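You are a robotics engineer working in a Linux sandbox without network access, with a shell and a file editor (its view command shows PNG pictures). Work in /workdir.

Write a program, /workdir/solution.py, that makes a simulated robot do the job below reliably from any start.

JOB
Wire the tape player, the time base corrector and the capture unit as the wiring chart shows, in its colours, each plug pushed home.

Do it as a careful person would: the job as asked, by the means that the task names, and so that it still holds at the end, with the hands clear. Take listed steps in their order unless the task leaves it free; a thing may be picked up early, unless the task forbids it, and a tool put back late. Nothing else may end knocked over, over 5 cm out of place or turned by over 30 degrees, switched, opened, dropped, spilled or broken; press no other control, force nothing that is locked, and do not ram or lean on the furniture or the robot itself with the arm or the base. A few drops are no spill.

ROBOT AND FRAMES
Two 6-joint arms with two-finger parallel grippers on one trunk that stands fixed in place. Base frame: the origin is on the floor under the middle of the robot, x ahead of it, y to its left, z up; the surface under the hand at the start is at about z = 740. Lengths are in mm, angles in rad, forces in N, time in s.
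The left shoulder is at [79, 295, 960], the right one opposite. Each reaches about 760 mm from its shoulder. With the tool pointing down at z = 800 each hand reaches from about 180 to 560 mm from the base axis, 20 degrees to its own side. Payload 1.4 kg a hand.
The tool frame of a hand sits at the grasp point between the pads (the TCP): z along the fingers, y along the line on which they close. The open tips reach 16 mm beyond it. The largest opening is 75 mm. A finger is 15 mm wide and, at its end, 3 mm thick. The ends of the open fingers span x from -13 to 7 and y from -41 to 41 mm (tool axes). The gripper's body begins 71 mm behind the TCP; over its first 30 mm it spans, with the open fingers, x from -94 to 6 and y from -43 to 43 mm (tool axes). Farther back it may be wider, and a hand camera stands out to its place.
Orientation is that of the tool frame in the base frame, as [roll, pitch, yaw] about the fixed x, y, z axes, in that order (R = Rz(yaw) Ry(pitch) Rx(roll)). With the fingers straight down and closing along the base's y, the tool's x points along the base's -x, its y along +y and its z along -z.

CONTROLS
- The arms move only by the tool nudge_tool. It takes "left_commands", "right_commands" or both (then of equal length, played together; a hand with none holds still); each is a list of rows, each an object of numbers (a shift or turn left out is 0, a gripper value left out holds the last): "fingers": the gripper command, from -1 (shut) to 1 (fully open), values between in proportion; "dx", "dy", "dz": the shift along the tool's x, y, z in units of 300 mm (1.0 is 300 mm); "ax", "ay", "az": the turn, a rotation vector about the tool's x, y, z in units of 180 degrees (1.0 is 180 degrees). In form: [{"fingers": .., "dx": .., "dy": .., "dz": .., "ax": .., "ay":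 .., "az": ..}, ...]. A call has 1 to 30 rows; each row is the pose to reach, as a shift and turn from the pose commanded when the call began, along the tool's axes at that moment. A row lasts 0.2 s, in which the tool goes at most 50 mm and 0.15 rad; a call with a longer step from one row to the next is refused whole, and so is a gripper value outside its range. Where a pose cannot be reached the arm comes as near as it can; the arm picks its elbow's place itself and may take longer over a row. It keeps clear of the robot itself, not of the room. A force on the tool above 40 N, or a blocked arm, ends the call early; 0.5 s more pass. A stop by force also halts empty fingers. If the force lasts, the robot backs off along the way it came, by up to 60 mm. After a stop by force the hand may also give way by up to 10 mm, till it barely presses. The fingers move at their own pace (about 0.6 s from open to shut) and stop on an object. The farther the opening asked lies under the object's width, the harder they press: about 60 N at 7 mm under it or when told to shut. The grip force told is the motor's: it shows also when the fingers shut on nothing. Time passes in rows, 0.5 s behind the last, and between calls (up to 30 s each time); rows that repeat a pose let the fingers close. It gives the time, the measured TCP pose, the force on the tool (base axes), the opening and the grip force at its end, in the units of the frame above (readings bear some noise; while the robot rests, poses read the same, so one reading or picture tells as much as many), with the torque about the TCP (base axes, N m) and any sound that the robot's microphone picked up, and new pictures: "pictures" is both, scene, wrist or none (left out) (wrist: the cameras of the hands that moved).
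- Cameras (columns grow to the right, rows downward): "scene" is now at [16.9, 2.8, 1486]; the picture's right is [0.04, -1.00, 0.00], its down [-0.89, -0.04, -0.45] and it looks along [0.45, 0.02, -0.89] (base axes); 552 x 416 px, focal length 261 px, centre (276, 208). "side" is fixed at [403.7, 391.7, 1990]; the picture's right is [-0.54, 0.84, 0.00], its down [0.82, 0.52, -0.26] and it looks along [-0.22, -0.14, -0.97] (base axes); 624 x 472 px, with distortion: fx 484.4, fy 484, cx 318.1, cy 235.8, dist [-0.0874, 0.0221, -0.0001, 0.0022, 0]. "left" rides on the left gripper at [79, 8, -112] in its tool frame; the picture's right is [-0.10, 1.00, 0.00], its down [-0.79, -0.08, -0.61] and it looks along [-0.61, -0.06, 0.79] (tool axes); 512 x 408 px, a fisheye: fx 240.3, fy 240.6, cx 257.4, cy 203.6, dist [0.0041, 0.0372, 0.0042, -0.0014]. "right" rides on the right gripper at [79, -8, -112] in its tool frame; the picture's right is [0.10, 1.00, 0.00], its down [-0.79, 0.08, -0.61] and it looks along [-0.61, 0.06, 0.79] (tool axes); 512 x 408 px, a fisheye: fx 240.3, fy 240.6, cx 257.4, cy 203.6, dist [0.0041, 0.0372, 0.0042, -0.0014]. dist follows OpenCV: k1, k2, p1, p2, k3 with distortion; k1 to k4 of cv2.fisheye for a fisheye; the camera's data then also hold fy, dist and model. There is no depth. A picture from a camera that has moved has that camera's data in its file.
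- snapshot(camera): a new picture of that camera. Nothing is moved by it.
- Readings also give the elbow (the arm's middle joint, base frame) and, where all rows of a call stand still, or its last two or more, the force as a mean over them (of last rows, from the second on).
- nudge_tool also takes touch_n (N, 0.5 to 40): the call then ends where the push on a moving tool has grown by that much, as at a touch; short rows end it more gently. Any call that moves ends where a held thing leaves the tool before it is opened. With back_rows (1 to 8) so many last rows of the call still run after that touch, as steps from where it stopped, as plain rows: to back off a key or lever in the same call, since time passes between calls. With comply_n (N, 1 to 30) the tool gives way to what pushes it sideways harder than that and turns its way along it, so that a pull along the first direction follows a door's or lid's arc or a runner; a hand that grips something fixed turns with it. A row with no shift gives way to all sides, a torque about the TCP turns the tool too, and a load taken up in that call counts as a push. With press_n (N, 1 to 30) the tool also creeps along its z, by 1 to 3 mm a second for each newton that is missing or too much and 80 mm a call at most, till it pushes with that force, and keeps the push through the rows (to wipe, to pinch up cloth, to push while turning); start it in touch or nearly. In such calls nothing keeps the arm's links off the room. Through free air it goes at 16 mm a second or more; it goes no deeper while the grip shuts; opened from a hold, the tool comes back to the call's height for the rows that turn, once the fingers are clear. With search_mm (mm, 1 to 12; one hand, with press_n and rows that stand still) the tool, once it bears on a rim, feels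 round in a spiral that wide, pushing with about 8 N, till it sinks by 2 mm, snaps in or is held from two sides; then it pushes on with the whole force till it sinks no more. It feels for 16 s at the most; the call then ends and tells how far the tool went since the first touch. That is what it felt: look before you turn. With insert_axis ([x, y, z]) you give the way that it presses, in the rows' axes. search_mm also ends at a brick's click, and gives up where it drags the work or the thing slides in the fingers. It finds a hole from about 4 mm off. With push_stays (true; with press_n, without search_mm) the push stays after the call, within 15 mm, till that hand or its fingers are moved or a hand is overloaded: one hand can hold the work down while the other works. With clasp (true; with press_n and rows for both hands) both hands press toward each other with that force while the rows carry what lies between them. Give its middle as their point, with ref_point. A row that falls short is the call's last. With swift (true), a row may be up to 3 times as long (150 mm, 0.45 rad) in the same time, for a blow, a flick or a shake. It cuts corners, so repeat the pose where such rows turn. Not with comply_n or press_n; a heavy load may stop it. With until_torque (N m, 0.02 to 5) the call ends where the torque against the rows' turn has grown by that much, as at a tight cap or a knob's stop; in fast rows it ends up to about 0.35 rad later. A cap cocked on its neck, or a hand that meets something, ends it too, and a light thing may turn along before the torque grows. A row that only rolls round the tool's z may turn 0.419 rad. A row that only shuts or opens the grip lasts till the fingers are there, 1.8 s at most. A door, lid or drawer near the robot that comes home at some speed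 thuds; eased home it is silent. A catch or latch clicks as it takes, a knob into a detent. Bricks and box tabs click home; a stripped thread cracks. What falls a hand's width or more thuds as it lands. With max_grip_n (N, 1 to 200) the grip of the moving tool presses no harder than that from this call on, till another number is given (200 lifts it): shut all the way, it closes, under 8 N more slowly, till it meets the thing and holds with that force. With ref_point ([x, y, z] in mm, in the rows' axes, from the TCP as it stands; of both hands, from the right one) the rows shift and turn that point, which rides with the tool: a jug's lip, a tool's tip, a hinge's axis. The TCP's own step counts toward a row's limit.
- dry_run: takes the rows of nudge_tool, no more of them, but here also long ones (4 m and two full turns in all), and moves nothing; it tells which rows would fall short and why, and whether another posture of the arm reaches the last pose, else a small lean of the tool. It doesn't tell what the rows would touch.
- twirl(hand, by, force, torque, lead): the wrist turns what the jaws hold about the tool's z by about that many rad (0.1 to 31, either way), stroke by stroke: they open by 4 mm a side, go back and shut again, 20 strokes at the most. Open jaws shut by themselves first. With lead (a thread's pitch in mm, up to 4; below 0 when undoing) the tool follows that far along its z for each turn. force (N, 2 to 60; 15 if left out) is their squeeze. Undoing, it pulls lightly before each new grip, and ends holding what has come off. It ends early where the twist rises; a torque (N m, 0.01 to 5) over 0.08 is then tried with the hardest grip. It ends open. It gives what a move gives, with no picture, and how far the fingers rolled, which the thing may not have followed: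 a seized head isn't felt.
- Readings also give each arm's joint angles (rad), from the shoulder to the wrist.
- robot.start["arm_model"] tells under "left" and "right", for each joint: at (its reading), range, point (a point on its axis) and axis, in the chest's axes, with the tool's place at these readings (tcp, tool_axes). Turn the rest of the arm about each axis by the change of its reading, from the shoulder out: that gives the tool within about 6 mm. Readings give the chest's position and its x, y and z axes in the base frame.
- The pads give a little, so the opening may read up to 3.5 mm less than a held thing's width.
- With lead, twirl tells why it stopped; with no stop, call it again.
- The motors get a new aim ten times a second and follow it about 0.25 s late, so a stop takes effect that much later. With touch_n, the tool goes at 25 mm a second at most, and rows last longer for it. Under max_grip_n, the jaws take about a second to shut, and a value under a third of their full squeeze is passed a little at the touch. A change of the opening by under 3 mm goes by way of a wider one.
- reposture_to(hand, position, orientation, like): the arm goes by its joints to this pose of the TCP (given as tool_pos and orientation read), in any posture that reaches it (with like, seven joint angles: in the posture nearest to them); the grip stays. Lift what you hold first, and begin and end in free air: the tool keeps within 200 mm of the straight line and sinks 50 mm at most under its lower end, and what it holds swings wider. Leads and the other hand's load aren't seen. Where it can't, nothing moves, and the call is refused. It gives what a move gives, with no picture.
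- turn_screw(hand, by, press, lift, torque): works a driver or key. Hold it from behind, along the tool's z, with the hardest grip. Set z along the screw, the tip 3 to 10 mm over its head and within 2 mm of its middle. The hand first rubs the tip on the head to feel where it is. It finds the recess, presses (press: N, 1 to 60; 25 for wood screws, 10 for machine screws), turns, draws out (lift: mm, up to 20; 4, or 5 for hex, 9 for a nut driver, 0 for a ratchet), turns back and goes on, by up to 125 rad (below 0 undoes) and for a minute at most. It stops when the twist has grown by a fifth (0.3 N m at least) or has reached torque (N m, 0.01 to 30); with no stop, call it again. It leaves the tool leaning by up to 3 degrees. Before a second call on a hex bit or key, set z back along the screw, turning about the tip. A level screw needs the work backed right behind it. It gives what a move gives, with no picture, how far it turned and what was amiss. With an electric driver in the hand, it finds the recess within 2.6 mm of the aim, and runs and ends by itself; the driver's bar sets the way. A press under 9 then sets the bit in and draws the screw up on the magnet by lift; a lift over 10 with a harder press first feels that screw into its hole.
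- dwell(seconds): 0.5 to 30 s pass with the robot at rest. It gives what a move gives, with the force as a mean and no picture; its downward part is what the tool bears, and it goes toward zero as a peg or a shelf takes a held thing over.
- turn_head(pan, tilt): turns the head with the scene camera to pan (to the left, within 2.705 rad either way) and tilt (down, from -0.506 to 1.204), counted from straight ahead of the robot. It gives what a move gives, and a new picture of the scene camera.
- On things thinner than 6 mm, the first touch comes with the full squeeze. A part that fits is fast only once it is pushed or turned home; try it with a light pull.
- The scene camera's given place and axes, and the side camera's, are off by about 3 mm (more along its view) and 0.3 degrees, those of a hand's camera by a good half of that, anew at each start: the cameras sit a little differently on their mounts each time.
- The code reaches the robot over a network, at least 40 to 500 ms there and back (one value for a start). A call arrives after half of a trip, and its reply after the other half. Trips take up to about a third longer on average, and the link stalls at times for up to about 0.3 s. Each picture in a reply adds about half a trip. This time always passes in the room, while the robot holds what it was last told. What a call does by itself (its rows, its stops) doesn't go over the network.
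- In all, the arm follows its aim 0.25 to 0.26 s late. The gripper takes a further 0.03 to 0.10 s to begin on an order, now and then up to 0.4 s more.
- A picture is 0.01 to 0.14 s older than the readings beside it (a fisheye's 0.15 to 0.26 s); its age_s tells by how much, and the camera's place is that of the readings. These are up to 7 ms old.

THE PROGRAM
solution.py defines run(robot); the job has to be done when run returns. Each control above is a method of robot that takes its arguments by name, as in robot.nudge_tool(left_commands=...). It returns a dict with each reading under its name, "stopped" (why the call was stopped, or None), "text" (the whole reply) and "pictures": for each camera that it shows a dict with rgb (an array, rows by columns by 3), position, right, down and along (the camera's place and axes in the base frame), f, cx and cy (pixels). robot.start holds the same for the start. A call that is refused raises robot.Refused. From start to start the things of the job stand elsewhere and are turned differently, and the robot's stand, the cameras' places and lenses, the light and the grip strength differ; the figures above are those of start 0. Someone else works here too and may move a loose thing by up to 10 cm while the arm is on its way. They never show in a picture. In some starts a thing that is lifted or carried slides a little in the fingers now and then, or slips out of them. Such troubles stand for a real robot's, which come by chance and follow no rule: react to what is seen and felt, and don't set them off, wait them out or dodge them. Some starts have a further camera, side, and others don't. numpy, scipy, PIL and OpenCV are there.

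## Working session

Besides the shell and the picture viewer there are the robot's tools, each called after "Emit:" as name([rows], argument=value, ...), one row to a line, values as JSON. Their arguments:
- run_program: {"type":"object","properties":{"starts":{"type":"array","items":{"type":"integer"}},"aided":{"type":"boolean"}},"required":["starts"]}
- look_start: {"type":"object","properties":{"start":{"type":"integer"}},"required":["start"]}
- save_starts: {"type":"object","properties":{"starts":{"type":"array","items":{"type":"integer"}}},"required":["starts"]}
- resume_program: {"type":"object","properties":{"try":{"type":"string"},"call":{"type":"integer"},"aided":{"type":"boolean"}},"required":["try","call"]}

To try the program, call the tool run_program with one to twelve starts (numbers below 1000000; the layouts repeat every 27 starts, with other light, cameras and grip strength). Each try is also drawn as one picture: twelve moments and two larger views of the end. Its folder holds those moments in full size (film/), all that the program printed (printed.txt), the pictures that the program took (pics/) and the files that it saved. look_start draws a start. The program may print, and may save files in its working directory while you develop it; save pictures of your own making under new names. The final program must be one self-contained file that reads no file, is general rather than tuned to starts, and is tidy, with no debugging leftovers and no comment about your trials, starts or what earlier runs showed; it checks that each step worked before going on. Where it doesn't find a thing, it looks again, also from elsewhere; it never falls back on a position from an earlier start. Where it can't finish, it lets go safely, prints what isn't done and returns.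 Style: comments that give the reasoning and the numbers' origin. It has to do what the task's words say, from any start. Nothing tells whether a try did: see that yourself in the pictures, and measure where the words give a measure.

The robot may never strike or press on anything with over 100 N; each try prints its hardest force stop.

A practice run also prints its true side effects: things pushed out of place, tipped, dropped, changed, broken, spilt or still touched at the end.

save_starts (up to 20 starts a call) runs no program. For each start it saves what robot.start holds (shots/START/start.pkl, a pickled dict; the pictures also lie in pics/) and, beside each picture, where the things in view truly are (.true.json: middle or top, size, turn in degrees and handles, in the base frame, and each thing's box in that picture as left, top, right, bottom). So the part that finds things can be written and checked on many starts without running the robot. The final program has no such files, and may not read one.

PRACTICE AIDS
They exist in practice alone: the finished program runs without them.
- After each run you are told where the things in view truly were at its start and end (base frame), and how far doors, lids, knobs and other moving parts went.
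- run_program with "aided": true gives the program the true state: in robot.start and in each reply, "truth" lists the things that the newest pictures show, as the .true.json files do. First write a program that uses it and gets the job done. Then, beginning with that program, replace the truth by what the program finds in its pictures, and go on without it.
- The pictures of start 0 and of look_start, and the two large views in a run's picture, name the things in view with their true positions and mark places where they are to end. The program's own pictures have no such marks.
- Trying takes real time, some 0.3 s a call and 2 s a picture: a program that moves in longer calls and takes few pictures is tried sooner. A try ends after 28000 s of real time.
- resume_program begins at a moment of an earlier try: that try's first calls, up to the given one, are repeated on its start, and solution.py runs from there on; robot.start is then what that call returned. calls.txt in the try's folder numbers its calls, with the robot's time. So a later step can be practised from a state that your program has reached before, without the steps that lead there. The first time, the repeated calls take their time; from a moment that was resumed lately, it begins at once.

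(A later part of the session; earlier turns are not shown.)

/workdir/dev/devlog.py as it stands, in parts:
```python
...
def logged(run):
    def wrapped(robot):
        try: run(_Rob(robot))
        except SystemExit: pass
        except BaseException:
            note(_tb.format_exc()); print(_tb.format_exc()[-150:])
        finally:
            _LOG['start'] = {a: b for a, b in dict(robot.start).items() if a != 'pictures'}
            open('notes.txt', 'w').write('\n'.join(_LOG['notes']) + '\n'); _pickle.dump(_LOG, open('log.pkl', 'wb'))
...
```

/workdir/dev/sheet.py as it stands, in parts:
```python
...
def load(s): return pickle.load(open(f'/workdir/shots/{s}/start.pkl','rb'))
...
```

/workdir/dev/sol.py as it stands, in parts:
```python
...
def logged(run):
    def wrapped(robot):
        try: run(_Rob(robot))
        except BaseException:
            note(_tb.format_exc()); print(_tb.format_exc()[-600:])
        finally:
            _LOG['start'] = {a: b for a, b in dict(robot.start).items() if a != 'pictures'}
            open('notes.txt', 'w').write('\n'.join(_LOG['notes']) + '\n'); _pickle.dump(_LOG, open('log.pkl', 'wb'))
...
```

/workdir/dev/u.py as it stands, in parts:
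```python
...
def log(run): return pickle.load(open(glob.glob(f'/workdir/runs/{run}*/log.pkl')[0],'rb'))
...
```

Emit:
run_program(starts=[9,10,20,24,26,37])

```text
start 9: the program ran to its end; ended at 974 s after 563 calls; force stops 0; side effects: dub lead yellow a is still touched; picture: runs/015_start9/film.png
truly, at the start (base frame, mm): white lead middle [377.0, 153.0, 744.0]; white plug middle [318.0, 337.0, 747.0], turned 7.0 degrees; white plug middle [360.0, 345.0, 747.0], turned 11.0 degrees; red lead middle [459.0, 63.0, 742.0]; red plug middle [421.0, -123.0, 747.0], turned 1.0 degrees; red plug middle [463.0, -131.0, 747.0], turned 2.0 degrees; yellow lead middle [412.0, 141.0, 745.0]; yellow plug middle [445.0, 262.0, 747.0], turned -26.0 degrees; yellow plug middle [483.0, 239.0, 747.0], turned -21.0 degrees; yellow lead middle [434.0, -200.0, 743.0]; yellow plug middle [427.0, -292.0, 747.0], turned -30.0 degrees; yellow plug middle [462.0, -315.0, 747.0], turned 142.0 degrees
truly, at the end (base frame, mm): white lead middle [375.0, 154.0, 745.0]; white plug middle [317.0, 340.0, 747.0], turned 12.0 degrees; white plug middle [360.0, 345.0, 747.0], turned 12.0 degrees; red lead middle [459.0, 64.0, 742.0]; red plug middle [421.0, -123.0, 747.0], turned 3.0 degrees; red plug middle [463.0, -131.0, 747.0], turned 10.0 degrees; yellow lead middle [408.0, 159.0, 751.0]; yellow plug middle [496.0, 210.0, 771.0], turned -129.0 degrees; yellow plug middle [491.0, 247.0, 747.0], turned -24.0 degrees; yellow lead middle [434.0, -200.0, 743.0]; yellow plug middle [427.0, -292.0, 747.0], turned -30.0 degrees; yellow plug middle [462.0, -315.0, 747.0], turned 142.0 degrees; yellow t-shirt middle [922.0, 237.0, 772.0], its own corners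 (two of the hem, then the upper outer ends) [[946.0, 264.0, 741.0], [936.0, 205.0, 741.0], [951.0, 145.0, 741.0], [877.0, 283.0, 741.0]], the middle of its top edge [910.0, 220.0, 798.0], 20% lying open
Traceback (most recent call last):
  File "solution.py", line 1339, in wrapped
    try: run(_Rob(robot))
         ~~~^^^^^^^^^^^^^
  File "solution.py", line 1311, in run
    if not job.connect(colour, left, SOCKET_NAMES.index(name)):
           ~~~~~~~~~~~^^^^^^^^^^^^^^^^^^^^^^^^^^^^^^^^^^^^^^^^
  File "solution.py", line 1288, in connect
    outcome = Insertion(self.rig, arm, held, socket, self.planner.leans(socket)[arm]).run()
  File "solution.py", line 1377, in run
    raise SystemExit
SystemExit

start 10: the program ran to its end; ended at 1018 s after 583 calls; force stops 0; side effects: dub lead yellow a is still touched; picture: runs/015_start10/film.png
truly, at the start (base frame, mm): white lead middle [275.0, 112.0, 742.0]; white plug middle [277.0, 305.0, 747.0], turned 166.0 degrees; white plug middle [319.0, 300.0, 747.0], turned 169.0 degrees; red lead middle [443.0, -74.0, 742.0]; red plug middle [411.0, -250.0, 747.0], turned -16.0 degrees; red plug middle [449.0, -267.0, 747.0], turned 152.0 degrees; yellow lead middle [367.0, 250.0, 743.0]; yellow plug middle [376.0, 373.0, 747.0], turned 11.0 degrees; yellow plug middle [417.0, 362.0, 747.0], turned 155.0 degrees; yellow lead middle [368.0, -163.0, 743.0]; yellow plug middle [322.0, -278.0, 747.0], turned -4.0 degrees; yellow plug middle [363.0, -287.0, 747.0], turned 161.0 degrees
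truly, at the end (base frame, mm): white lead middle [275.0, 112.0, 742.0]; white plug middle [277.0, 305.0, 747.0], turned 130.0 degrees; white plug middle [319.0, 301.0, 747.0], turned 154.0 degrees; red lead middle [443.0, -74.0, 742.0]; red plug middle [411.0, -250.0, 747.0], turned -16.0 degrees; red plug middle [449.0, -267.0, 747.0], turned 152.0 degrees; yellow lead middle [333.0, 142.0, 750.0]; yellow plug middle [445.0, 159.0, 770.0], turned 121.0 degrees; yellow plug middle [379.0, 255.0, 747.0], turned -13.0 degrees; yellow lead middle [368.0, -163.0, 743.0]; yellow plug middle [322.0, -278.0, 747.0], turned -4.0 degrees; yellow plug middle [363.0, -287.0, 747.0], turned 161.0 degrees; yellow t-shirt middle [872.0, 187.0, 772.0], its own corners (two of the hem, then the upper outer ends) [[896.0, 214.0, 741.0], [886.0, 155.0, 741.0], [901.0, 95.0, 741.0], [827.0, 233.0, 741.0]], the middle of its top edge [860.0, 170.0, 798.0], 20% lying open
Traceback (most recent call last):
  File "solution.py", line 1339, in wrapped
    try: run(_Rob(robot))
         ~~~^^^^^^^^^^^^^
  File "solution.py", line 1311, in run
    if not job.connect(colour, left, SOCKET_NAMES.index(name)):
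           ~~~~~~~~~~~^^^^^^^^^^^^^^^^^^^^^^^^^^^^^^^^^^^^^^^^
  File "solution.py", line 1288, in connect
    outcome = Insertion(self.rig, arm, held, socket, self.planner.leans(socket)[arm]).run()
  File "solution.py", line 1377, in run
    raise SystemExit
SystemExit

start 20: the program ran to its end; ended at 899 s after 495 calls; force stops 0; side effects: dub lead yellow a is still touched; picture: runs/015_start20/film.png
truly, at the start (base frame, mm): white lead middle [278.0, 123.0, 742.0]; white plug middle [256.0, 315.0, 747.0], turned 174.0 degrees; white plug middle [298.0, 316.0, 747.0], turned 176.0 degrees; red lead middle [425.0, -129.0, 742.0]; red plug middle [422.0, -304.0, 747.0], turned -15.0 degrees; red plug middle [461.0, -318.0, 747.0], turned 146.0 degrees; yellow lead middle [397.0, 243.0, 743.0]; yellow plug middle [362.0, 360.0, 747.0], turned 25.0 degrees; yellow plug middle [403.0, 365.0, 747.0], turned 179.0 degrees; yellow lead middle [235.0, -109.0, 742.0]; yellow plug middle [260.0, -230.0, 747.0], turned -159.0 degrees; yellow plug middle [299.0, -215.0, 747.0], turned -159.0 degrees
truly, at the end (base frame, mm): white lead middle [261.0, 123.0, 742.0]; white plug middle [256.0, 315.0, 747.0], turned 175.0 degrees; white plug middle [299.0, 312.0, 747.0], turned 52.0 degrees; red lead middle [425.0, -129.0, 742.0]; red plug middle [422.0, -304.0, 747.0], turned -15.0 degrees; red plug middle [461.0, -318.0, 747.0], turned 146.0 degrees; yellow lead middle [340.0, 139.0, 752.0]; yellow plug middle [453.0, 158.0, 776.0], turned -143.0 degrees; yellow plug middle [391.0, 248.0, 747.0], turned 161.0 degrees; yellow lead middle [235.0, -109.0, 742.0]; yellow plug middle [260.0, -230.0, 747.0], turned -159.0 degrees; yellow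 plug middle [299.0, -215.0, 747.0], turned -159.0 degrees; yellow t-shirt middle [872.0, 187.0, 772.0], its own corners (two of the hem, then the upper outer ends) [[896.0, 214.0, 741.0], [886.0, 155.0, 741.0], [901.0, 95.0, 741.0], [827.0, 233.0, 741.0]], the middle of its top edge [860.0, 170.0, 798.0], 20% lying open
Traceback (most recent call last):
  File "solution.py", line 1339, in wrapped
    try: run(_Rob(robot))
         ~~~^^^^^^^^^^^^^
  File "solution.py", line 1311, in run
    if not job.connect(colour, left, SOCKET_NAMES.index(name)):
           ~~~~~~~~~~~^^^^^^^^^^^^^^^^^^^^^^^^^^^^^^^^^^^^^^^^
  File "solution.py", line 1288, in connect
    outcome = Insertion(self.rig, arm, held, socket, self.planner.leans(socket)[arm]).run()
  File "solution.py", line 1377, in run
    raise SystemExit
SystemExit

start 24: the program ran to its end; ended at 1030 s after 615 calls; force stops 0; side effects: dub lead yellow a is still touched; picture: runs/015_start24/film.png
truly, at the start (base frame, mm): white lead middle [328.0, 166.0, 742.0]; white plug middle [305.0, 358.0, 747.0], turned 174.0 degrees; white plug middle [347.0, 358.0, 747.0], turned 176.0 degrees; red lead middle [431.0, -45.0, 742.0]; red plug middle [418.0, -239.0, 747.0], turned 4.0 degrees; red plug middle [459.0, -234.0, 747.0], turned 2.0 degrees; yellow lead middle [451.0, 51.0, 745.0]; yellow plug middle [442.0, 175.0, 747.0], turned -178.0 degrees; yellow plug middle [483.0, 168.0, 747.0], turned 173.0 degrees; yellow lead middle [403.0, -274.0, 743.0]; yellow plug middle [382.0, -379.0, 747.0], turned -23.0 degrees; yellow plug middle [419.0, -398.0, 747.0], turned 149.0 degrees; wiring chart middle [427.0, 643.0, 873.0], turned -78.0 degrees
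truly, at the end (base frame, mm): white lead middle [324.0, 166.0, 742.0]; white plug middle [305.0, 358.0, 747.0], turned 114.0 degrees; white plug middle [347.0, 358.0, 747.0], turned 158.0 degrees; red lead middle [431.0, -45.0, 742.0]; red plug middle [418.0, -239.0, 747.0], turned 4.0 degrees; red plug middle [459.0, -234.0, 747.0], turned 5.0 degrees; yellow lead middle [411.0, 70.0, 750.0]; yellow plug middle [516.0, 108.0, 775.0], turned 54.0 degrees; yellow plug middle [479.0, 166.0, 747.0], turned -18.0 degrees; yellow lead middle [403.0, -274.0, 743.0]; yellow plug middle [382.0, -379.0, 747.0], turned -23.0 degrees; yellow plug middle [419.0, -398.0, 747.0], turned 149.0 degrees; wiring chart middle [427.0, 643.0, 873.0], turned -78.0 degrees; yellow t-shirt middle [922.0, 137.0, 772.0], its own corners (two of the hem, then the upper outer ends) [[946.0, 164.0, 741.0], [936.0, 105.0, 741.0], [951.0, 45.0, 741.0], [877.0, 183.0, 741.0]], the middle of its top edge [910.0, 120.0, 798.0], 20% lying open
Traceback (most recent call last):
  File "solution.py", line 1339, in wrapped
    try: run(_Rob(robot))
         ~~~^^^^^^^^^^^^^
  File "solution.py", line 1311, in run
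    if not job.connect(colour, left, SOCKET_NAMES.index(name)):
           ~~~~~~~~~~~^^^^^^^^^^^^^^^^^^^^^^^^^^^^^^^^^^^^^^^^
  File "solution.py", line 1288, in connect
    outcome = Insertion(self.rig, arm, held, socket, self.planner.leans(socket)[arm]).run()
  File "solution.py", line 1377, in run
    raise SystemExit
SystemExit

start 26: the program ran to its end; ended at 897 s after 524 calls; force stops 0; side effects: dub lead yellow a is still touched; picture: runs/015_start26/film.png
truly, at the start (base frame, mm): white lead middle [289.0, 20.0, 739.0]; white plug middle [314.0, 212.0, 747.0], turned -15.0 degrees; white plug middle [354.0, 201.0, 747.0], turned -15.0 degrees; red lead middle [458.0, -108.0, 743.0]; red plug middle [427.0, -282.0, 747.0], turned 139.0 degrees; red plug middle [464.0, -301.0, 747.0], turned 139.0 degrees; yellow lead middle [450.0, 196.0, 743.0]; yellow plug middle [426.0, 317.0, 747.0], turned 19.0 degrees; yellow plug middle [468.0, 318.0, 747.0], turned 173.0 degrees; yellow lead middle [377.0, -116.0, 743.0]; yellow plug middle [325.0, -228.0, 747.0], turned -8.0 degrees; yellow plug middle [365.0, -239.0, 747.0], turned 158.0 degrees
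truly, at the end (base frame, mm): white lead middle [289.0, 20.0, 739.0]; white plug middle [314.0, 212.0, 747.0], turned -15.0 degrees; white plug middle [354.0, 201.0, 747.0], turned -15.0 degrees; red lead middle [458.0, -108.0, 743.0]; red plug middle [427.0, -282.0, 747.0], turned -7.0 degrees; red plug middle [464.0, -301.0, 747.0], turned -23.0 degrees; yellow lead middle [444.0, 114.0, 749.0]; yellow plug middle [493.0, 118.0, 771.0], turned 110.0 degrees; yellow plug middle [461.0, 263.0, 747.0], turned -2.0 degrees; yellow lead middle [377.0, -116.0, 743.0]; yellow plug middle [325.0, -228.0, 747.0], turned -4.0 degrees; yellow plug middle [365.0, -239.0, 747.0], turned 157.0 degrees; yellow t-shirt middle [922.0, 137.0, 772.0], its own corners (two of the hem, then the upper outer ends) [[946.0, 164.0, 741.0], [936.0, 105.0, 741.0], [951.0, 45.0, 741.0], [877.0, 183.0, 741.0]], the middle of its top edge [910.0, 120.0, 798.0], 20% lying open
Traceback (most recent call last):
  File "solution.py", line 1339, in wrapped
    try: run(_Rob(robot))
         ~~~^^^^^^^^^^^^^
  File "solution.py", line 1311, in run
    if not job.connect(colour, left, SOCKET_NAMES.index(name)):
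           ~~~~~~~~~~~^^^^^^^^^^^^^^^^^^^^^^^^^^^^^^^^^^^^^^^^
  File "solution.py", line 1288, in connect
    outcome = Insertion(self.rig, arm, held, socket, self.planner.leans(socket)[arm]).run()
  File "solution.py", line 1377, in run
    raise SystemExit
SystemExit

start 37: the program ran to its end; ended at 961 s after 555 calls; force stops 0; side effects: dub lead yellow a is still touched; picture: runs/015_start37/film.png
truly, at the start (base frame, mm): white lead middle [275.0, 112.0, 742.0]; white plug middle [277.0, 305.0, 747.0], turned 166.0 degrees; white plug middle [319.0, 300.0, 747.0], turned 169.0 degrees; red lead middle [443.0, -74.0, 742.0]; red plug middle [411.0, -250.0, 747.0], turned -16.0 degrees; red plug middle [449.0, -267.0, 747.0], turned 152.0 degrees; yellow lead middle [367.0, 250.0, 743.0]; yellow plug middle [376.0, 373.0, 747.0], turned 11.0 degrees; yellow plug middle [417.0, 362.0, 747.0], turned 155.0 degrees; yellow lead middle [368.0, -163.0, 743.0]; yellow plug middle [322.0, -278.0, 747.0], turned -4.0 degrees; yellow plug middle [363.0, -287.0, 747.0], turned 161.0 degrees
truly, at the end (base frame, mm): white lead middle [261.0, 114.0, 742.0]; white plug middle [277.0, 305.0, 747.0], turned 164.0 degrees; white plug middle [319.0, 296.0, 747.0], turned 52.0 degrees; red lead middle [443.0, -74.0, 742.0]; red plug middle [411.0, -250.0, 747.0], turned -16.0 degrees; red plug middle [449.0, -267.0, 747.0], turned 152.0 degrees; yellow lead middle [338.0, 149.0, 750.0]; yellow plug middle [457.0, 160.0, 773.0], turned -129.0 degrees; yellow plug middle [383.0, 263.0, 747.0], turned 159.0 degrees; yellow lead middle [368.0, -163.0, 743.0]; yellow plug middle [322.0, -278.0, 747.0], turned -4.0 degrees; yellow plug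 middle [363.0, -287.0, 747.0], turned 161.0 degrees; yellow t-shirt middle [872.0, 187.0, 772.0], its own corners (two of the hem, then the upper outer ends) [[896.0, 214.0, 741.0], [886.0, 155.0, 741.0], [901.0, 95.0, 741.0], [827.0, 233.0, 741.0]], the middle of its top edge [860.0, 170.0, 798.0], 20% lying open
Traceback (most recent call last):
  File "solution.py", line 1339, in wrapped
    try: run(_Rob(robot))
         ~~~^^^^^^^^^^^^^
  File "solution.py", line 1311, in run
    if not job.connect(colour, left, SOCKET_NAMES.index(name)):
           ~~~~~~~~~~~^^^^^^^^^^^^^^^^^^^^^^^^^^^^^^^^^^^^^^^^
  File "solution.py", line 1288, in connect
    outcome = Insertion(self.rig, arm, held, socket, self.planner.leans(socket)[arm]).run()
  File "solution.py", line 1377, in run
    raise SystemExit
SystemExit
```

```bash
cd /workdir/dev; sed -i 's/        except BaseException:/        except SystemExit: pass\n        except BaseException:/; s/print(_tb.format_exc()\[-600:\])/print(_tb.format_exc()[-150:])/' devlog.py; cat > a2.py <<'E'
from u import *
import sys
T=[]
for d in sorted(glob.glob(f'/workdir/runs/{sys.argv[1]}_*')):
    L=pickle.load(open(d+'/log.pkl','rb')); tr=L.get('trials',[])
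    if not tr: continue
    g=np.array([t['end'][1] for t in tr]); face=np.median([t['l2'][1] for t in tr])
    ok=g<face-2.7; h=np.median([t['end'][[0,2]] for t,o in zip(tr,ok) if o],0)
    print(d[-9:],'face %.1f'%face,'hole',h,'sd',np.std([t['end'][[0,2]] for t,o in zip(tr,ok) if o],0),'depths',np.sort(g-face).round(1))
    for t,o in zip(tr,ok): t['ok']=o; t['h']=h; t['face']=face; t['d']=np.linalg.norm(t['l2'][[0,2]]-h); t['dc']=np.linalg.norm(np.array(t['c'])-h); T.append(t)
print('land err',np.mean([t['l2'][[0,2]]-t['c'] for t in T],0),np.std([t['l2'][[0,2]]-t['c'] for t in T],0),'F2',np.mean([t['F2'] for t in T],0))
for v in sorted({t['v'] for t in T}):
    S=[t for t in T if t['v']==v]; out=f'v{v} '
    for key in ('d','dc'):
        for a,b in ((0,1.5),(1.5,2.5),(2.5,3.5),(3.5,4.5),(4.5,12)):
            s=[t['ok'] for t in S if a<=t[key]<b]; out+=f'{sum(s):2d}/{len(s):<2d} '
        out+=' | '
    F=[t for t in S if not t['ok']]
    print(out,'fail end-c',np.mean([t['sc'][[0,2]]-t['c'] for t in F],0),np.std([t['sc'][[0,2]]-t['c'] for t in F],0),'moved %.1f'%np.mean([np.linalg.norm((t['sc']-t['l2'])[[0,2]]) for t in F]),'Fs',np.mean([t['Fs'] for t in F],0).round(1))
E
python a2.py 015
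```

```text
5_start10 face -1.8 hole [-2.87 -0.64] sd [0.38 0.73] depths [-3.4 -3.4 -3.3 -3.2 -3.2 -3.2 -3.1 -3.1 -3.  -3.  -3.  -3.  -2.9 -2.8 -2.8 -2.8 -2.8 -2.8 -2.8 -2.8 -2.8 -2.6 -2.6 -2.6 -2.5 -2.5 -2.3 -2.3 -2.2 -2.2 -2.  -2.  -2.
 -2.  -2.   0.6  0.9  1.4  1.5  1.7  1.7  2. ]
5_start20 face -4.9 hole [-1.06  1.56] sd [0.56 1.94] depths [-3.7 -3.3 -3.2 -3.1 -3.1 -3.  -3.  -2.9 -2.9 -2.8 -2.8 -2.8 -2.8 -2.8 -2.8 -2.7 -2.7 -2.7 -2.7 -2.7 -2.6 -2.6 -2.5 -2.5 -2.5 -2.4 -2.4 -2.3 -2.3 -2.2 -2.2 -2.1 -2.1
 -0.4  0.3  0.3  0.5  0.5  0.6  0.6  0.9  1. ]
5_start24 face 2.3 hole [3.99 0.3 ] sd [0.79 1.13] depths [-4.  -2.9 -2.8 -2.7 -2.7 -2.3 -2.3 -2.2 -2.2 -2.1 -1.9 -1.9 -1.9 -1.8 -1.7 -1.6 -1.6 -1.5 -1.4 -1.4 -1.3 -1.2 -1.2 -1.1 -1.  -1.  -0.9 -0.7 -0.5 -0.3 -0.2 -0.1 -0.1
 -0.1 -0.   1.9  2.6  3.   3.1  3.1  3.2  3.5]
5_start26 face -4.9 hole [-1.74 -2.72] sd [0.27 0.5 ] depths [-4.4 -3.9 -3.9 -3.5 -3.5 -3.4 -3.4 -3.3 -3.3 -3.2 -3.1 -3.1 -2.9 -2.9 -2.9 -2.4 -2.2 -1.  -0.6 -0.5 -0.5 -0.3 -0.3 -0.3 -0.2 -0.1 -0.1 -0.1 -0.1 -0.1  0.   0.   0.
  0.   0.1  0.2  0.2  0.3  0.3  0.3  0.3  0.4]
5_start37 face -2.9 hole [-2.84  0.47] sd [0.46 0.9 ] depths [-3.7 -3.6 -3.6 -3.6 -3.5 -3.5 -3.4 -3.4 -3.4 -3.4 -3.3 -3.3 -3.3 -3.2 -3.2 -3.2 -3.2 -3.2 -3.2 -3.1 -3.1 -3.1 -3.1 -3.  -3.  -3.  -2.9 -2.9 -2.9 -2.8 -2.8 -0.   0.3
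  0.4  0.4  0.5  0.7  0.7  0.7  1.2  1.3  1.6]
15_start9 face -2.7 hole [-0.57 -0.96] sd [1.08 0.67] depths [-4.3 -4.1 -3.9 -3.8 -3.8 -3.8 -3.7 -3.6 -3.6 -3.5 -3.5 -3.5 -3.5 -3.4 -3.4 -3.3 -3.3 -3.3 -3.3 -3.2 -3.2 -3.2 -3.  -3.  -3.  -3.  -2.8 -2.8 -2.8 -2.5 -2.5  0.4  0.5
  0.6  0.8  0.9  1.   1.   1.3  1.3  1.4  1.6]
land err [0.27 0.33] [1.78 2.23] F2 [-2.42  0.83  0.1 ]
v0  4/6   4/7   0/2   3/8   2/19  |  3/7   1/7   4/7   1/6   4/15  |  fail end-c [0.93 0.06] [1.82 2.35] moved 0.0 Fs [-2.6  1.4  0.1]
v1  2/3   5/10  2/8   2/7   1/14  |  4/9   1/4   3/8   2/7   2/14  |  fail end-c [-0.87  0.92] [1.76 1.53] moved 1.8 Fs [-0.7 -0.8 -3. ]
v2  2/2   9/9   1/5   3/8   3/16  |  4/7   2/4   5/11  5/11  2/9   |  fail end-c [-1.12  1.49] [1.92 2.06] moved 2.4 Fs [-2.4 -1.3 -3.5]
v3  2/3   5/7   7/9   3/8   7/14  |  5/6   2/4   7/10  5/7   5/15  |  fail end-c [-0.88  1.59] [2.24 2.29] moved 3.3 Fs [-2.6 -2.4 -5.2]
v4  4/5   7/8   3/6   5/11  7/12  |  4/6   6/6   4/8   6/8   6/14  |  fail end-c [-0.88  1.03] [1.92 1.62] moved 2.0 Fs [-0.8 -1.3 -3.6]
v5  4/7   3/4   3/4   7/10  8/17  |  4/7   4/5   3/6   9/11  5/13  |  fail end-c [-1.53  1.38] [2.22 1.03] moved 2.7 Fs [-3.7 -1.6 -3.6]
```

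```bash
cd /workdir; ls; ls dev dev/parts; wc -l dev/parts/*.py; cat dev/build.py
```

```text
dev
pics
runs
shots
solution.py
start0
dev:
a1.py
a2.py
ba0.pkl
ba0.py
ba1.pkl
ba1.py
ba2.pkl
ba2.py
base0.py
build.py
c1.py
devlog.py
em.py
em2.py
g1.py
g2.py
k1.py
k2.py
lag.py
lib0.py
parts
pg.py
r1.py
r2.py
rows.pkl
s.sh
sheet.py
sol.py
t1.py
t2.py
t3.py
u.py
v
vis0.py
x1.py
x2.py
x3.py
x4.py
x5.py
x6.py
x7.py
x8.py
xbase.py
xgrab.py

dev/parts:
10_arm.py
20_view.py
30_row.py
40_plug.py
45_room.py
50_rig.py
60_hands.py
70_job.py
  168 dev/parts/10_arm.py
   87 dev/parts/20_view.py
  235 dev/parts/30_row.py
  204 dev/parts/40_plug.py
  160 dev/parts/45_room.py
  159 dev/parts/50_rig.py
  177 dev/parts/60_hands.py
  124 dev/parts/70_job.py
 1314 total
import sys,glob,os
# build.py [--final] [extra files...]: parts + extra -> solution.py ; also dev/sol.py (with DEV lines)
final='--final' in sys.argv; extra=[a for a in sys.argv[1:] if not a.startswith('--')]
src=''.join(open(f).read() for f in sorted(glob.glob('/workdir/dev/parts/*.py')))
if final:
    src=''.join(l for l in src.splitlines(True) if not l.rstrip().endswith('#DEV'))
else:
    src=src+open('/workdir/dev/devlog.py').read()
    open('/workdir/dev/sol.py','w').write(src)
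    src+=''.join(open(f).read() for f in extra)+'\nrun = logged(run)\n'
if '--lib' not in sys.argv: open('/workdir/solution.py','w').write(src)
```

```bash
cd /workdir/dev; cat parts/00*.py 2>/dev/null; cat parts/10_arm.py
```

```text
from collections import namedtuple
from itertools import product

import cv2
import numpy as np
from scipy.spatial.transform import Rotation
from scipy.special import expit

UP = np.array([0.0, 0.0, 1.0])
TABLE_Z = 740.0
SIDES = {"left": 1, "right": -1}


# ---------------------------------------------------------------- small geometry

def rot(vector):
    return cv2.Rodrigues(np.asarray(vector, float))[0]


def rotvec(matrix):
    return Rotation.from_matrix(matrix).as_rotvec()


def unit(v):
    return v / (np.linalg.norm(v, axis=-1, keepdims=True) + 1e-12)


def wrap(angle):
    return (angle + np.pi) % (2 * np.pi) - np.pi


def direction(heading, pitch=0.0):
    """Unit vector(s) with this compass heading, rising by pitch."""
    heading, pitch = np.broadcast_arrays(heading, pitch)
    return np.stack([np.cos(heading) * np.cos(pitch), np.sin(heading) * np.cos(pitch), np.sin(pitch)], -1)


def heading_of(v):
    return float(np.arctan2(v[1], v[0]))


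def hand_axes(heading, tilt, lean=0.0):
    """Tool axes for a hand whose camera looks along heading.

    tilt swings the fingertips forward from straight down; lean then rolls the
    hand about the heading (positive: the wrist goes to the right).
    """
    c, s = np.cos(tilt), np.sin(tilt)
    return rot([0, 0, heading]) @ rot([lean, 0, 0]) @ np.array([[-c, 0, s], [0, 1, 0], [-s, 0, -c]])


def stance_of(axes):
    """The inverse of hand_axes()."""
    heading, lean, pitch = Rotation.from_matrix(axes * [-1, 1, -1]).as_euler("ZXY")
    return np.array([heading, -pitch, lean])


# ---------------------------------------------------------------- one arm

JOINTS = [0, 1, 3, 4, 5, 6]  # the third of the seven listed joints is fixed
# How far a joint trails its command (friction), and how far its link trails the
# motor (gear play), both measured on this type of arm.
FRICTION = np.radians([0.32, 1.25, 0.88, 1.1, 0.95, 0.72])
STIFFNESS = np.array([80.0, 80, 80, 10, 10, 10])  # N m/rad, measured by pressing on a panel
STRETCHED = 2.6  # beyond this angle the elbow is nearly straight, and small errors grow large
PLAY = np.radians([0.19, 0.08, 0.02, 0.03, 0.16, 0.08])
# What the calibration learns of an arm, and the usual size of each: encoder
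# offsets, a part of them that drifts with the posture, shift and tilt of the
# arm's base, and shift of the camera on its mount.
OFFSET, DRIFT, SHIFT, TILT, MOUNT = slice(0, 6), slice(6, 12), slice(12, 15), slice(15, 18), slice(18, 21)
ARM_SPREAD = np.r_[0.02, 0.008, 0.008, 0.05, 0.03, 0.045, [0.002] * 6, [15] * 3, [0.012] * 3, [1.5] * 3]


class Arm:
    """Kinematics of one arm: as its motors read it, and as it really stands."""

    def __init__(self, start, side):
        model = start["arm_model"][side]
        chest, origin = np.array(start["chest axes"]).T, np.array(start["chest position"])
        self.side, self.sign = side, SIDES[side]
        self.zero = np.array(model["at"])[JOINTS]
        self.limits = np.array(model["range"])[JOINTS]
        self.points = np.array(model["point"])[JOINTS] @ chest.T + origin
        self.axes = unit(np.array(model["axis"])[JOINTS] @ chest.T)
        self.tcp = chest @ model["tcp"] + origin
        self.tool = Rotation.from_matrix(chest @ np.array(model["tool_axes"]).T).as_matrix()
        self.base = self.points[0]
        self.cal = np.zeros(len(ARM_SPREAD))
        self.lag = FRICTION.copy()
        self.sense = np.zeros(6)  # which way each joint went last
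        self.travel = 0.0  # joint travel since the last calibration picture
        self.q = self.zero.copy()
        self.read(start)
        self.aim = self.q.copy()  # the joint angles last commanded

    def read(self, reply):
        side = self.side
        self.read_p = np.array(reply[side + "_tool_pos"])
        self.read_R = Rotation.from_euler("xyz", reply[side + "_orientation"]).as_matrix()
        # The tool's pose is given more finely than the joint angles.
        q, _ = self.ik(self.read_p, self.read_R, np.array(reply[side + "_joint angles"])[JOINTS], margin=-0.1)
        self.travel += np.abs(q - self.q).max()
        self.q = q
        self.force = np.array(reply[side + "_contact_force"])
        self.width = reply[side + "_gripper_width"]

    def chain(self, q):
        """Tool position and axes, and each joint's axis and point, at joint angles q."""
        R, t = np.eye(3), np.zeros(3)
        axes, points = np.empty((6, 3)), np.empty((6, 3))
        for j in range(6):
            axes[j], points[j] = R @ self.axes[j], R @ self.points[j] + t
            R = R @ rot(self.axes[j] * (q[j] - self.zero[j]))
            t = points[j] - R @ self.points[j]
        return R @ self.tcp + t, R @ self.tool, axes, points

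    def ik(self, p, R, q, margin=0.0, shift=0.0):
        """Damped least squares within the joint limits; gives the angles and the miss in mm."""
        low, high = self.limits[:, 0] + margin + shift, self.limits[:, 1] - margin + shift
        reach = 200.0  # mm that count as much as a radian
        for _ in range(40):
            at, axes_at, axes, points = self.chain(q)
            error = np.r_[(p - at) / reach, cv2.Rodrigues(R @ axes_at.T)[0].ravel()]
            jac = np.vstack([np.cross(axes, at - points).T / reach, axes.T])
            step = np.linalg.solve(jac.T @ jac + 1e-3 * np.eye(6), jac.T @ error)
            last, q = q, np.clip(q + step * min(1.0, 0.4 / (np.abs(step).max() + 1e-12)), low, high)
            if np.abs(q - last).max() < 5e-5:
                break
        return q, reach * float(np.linalg.norm(error))

    def bias(self):
        return self.cal[OFFSET] + self.cal[DRIFT] - PLAY * self.sense

    def real_chain(self, q):
        p, R, axes, points = self.chain(q + self.bias())
        tilt, foot = rot(self.cal[TILT]), self.base + self.cal[SHIFT]
        return foot + tilt @ (p - self.base), tilt @ R, axes @ tilt.T, foot + (points - self.base) @ tilt.T

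    def pose(self, q=None):
        """Where the tool really is, by the calibration."""
        return self.real_chain(self.q if q is None else q)[:2]

    def solve(self, p, R, q=None, margin=0.04):
        """Motor angles that really put the tool at this pose, and the miss in mm."""
        tilt, bias = rot(self.cal[TILT]), self.bias()
        p = self.base + tilt.T @ (p - self.base - self.cal[SHIFT])
        q, miss = self.ik(p, tilt.T @ R, (self.q if q is None else q) + bias, margin, bias)
        return q - bias, miss

    def reaches(self, p, R, margin):
        """Whether the tool can take this pose with every joint margin (rad) inside its range."""
        bearing = heading_of(p - self.base)
        twist = wrap(stance_of(R)[0] - bearing)
        if abs(twist) > self.limits[5, 1] + 0.6:
            return False
        seed = np.array([-self.sign * bearing, 0.5, 2.0, 0.7, 1.57, self.sign * np.clip(twist, -2, 2)])
        q, miss = self.solve(p, R, seed, margin)
        return miss < 1 and q[2] < STRETCHED - margin

    def sensitivity(self, point, q=None):
        """Turn (3 rows) and shift (3 rows) of a point on the hand per calibration value."""
        _, R, axes, points = self.real_chain(self.q if q is None else q)
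        jac = np.zeros((6, len(self.cal)))
        jac[:, OFFSET] = jac[:, DRIFT] = np.vstack([axes.T, np.cross(axes, point - points).T])
        jac[3:, SHIFT] = np.eye(3)
        jac[:, TILT] = np.vstack([np.eye(3), np.cross(np.eye(3), point - points[0]).T])
        jac[3:, MOUNT] = R
        return jac
```

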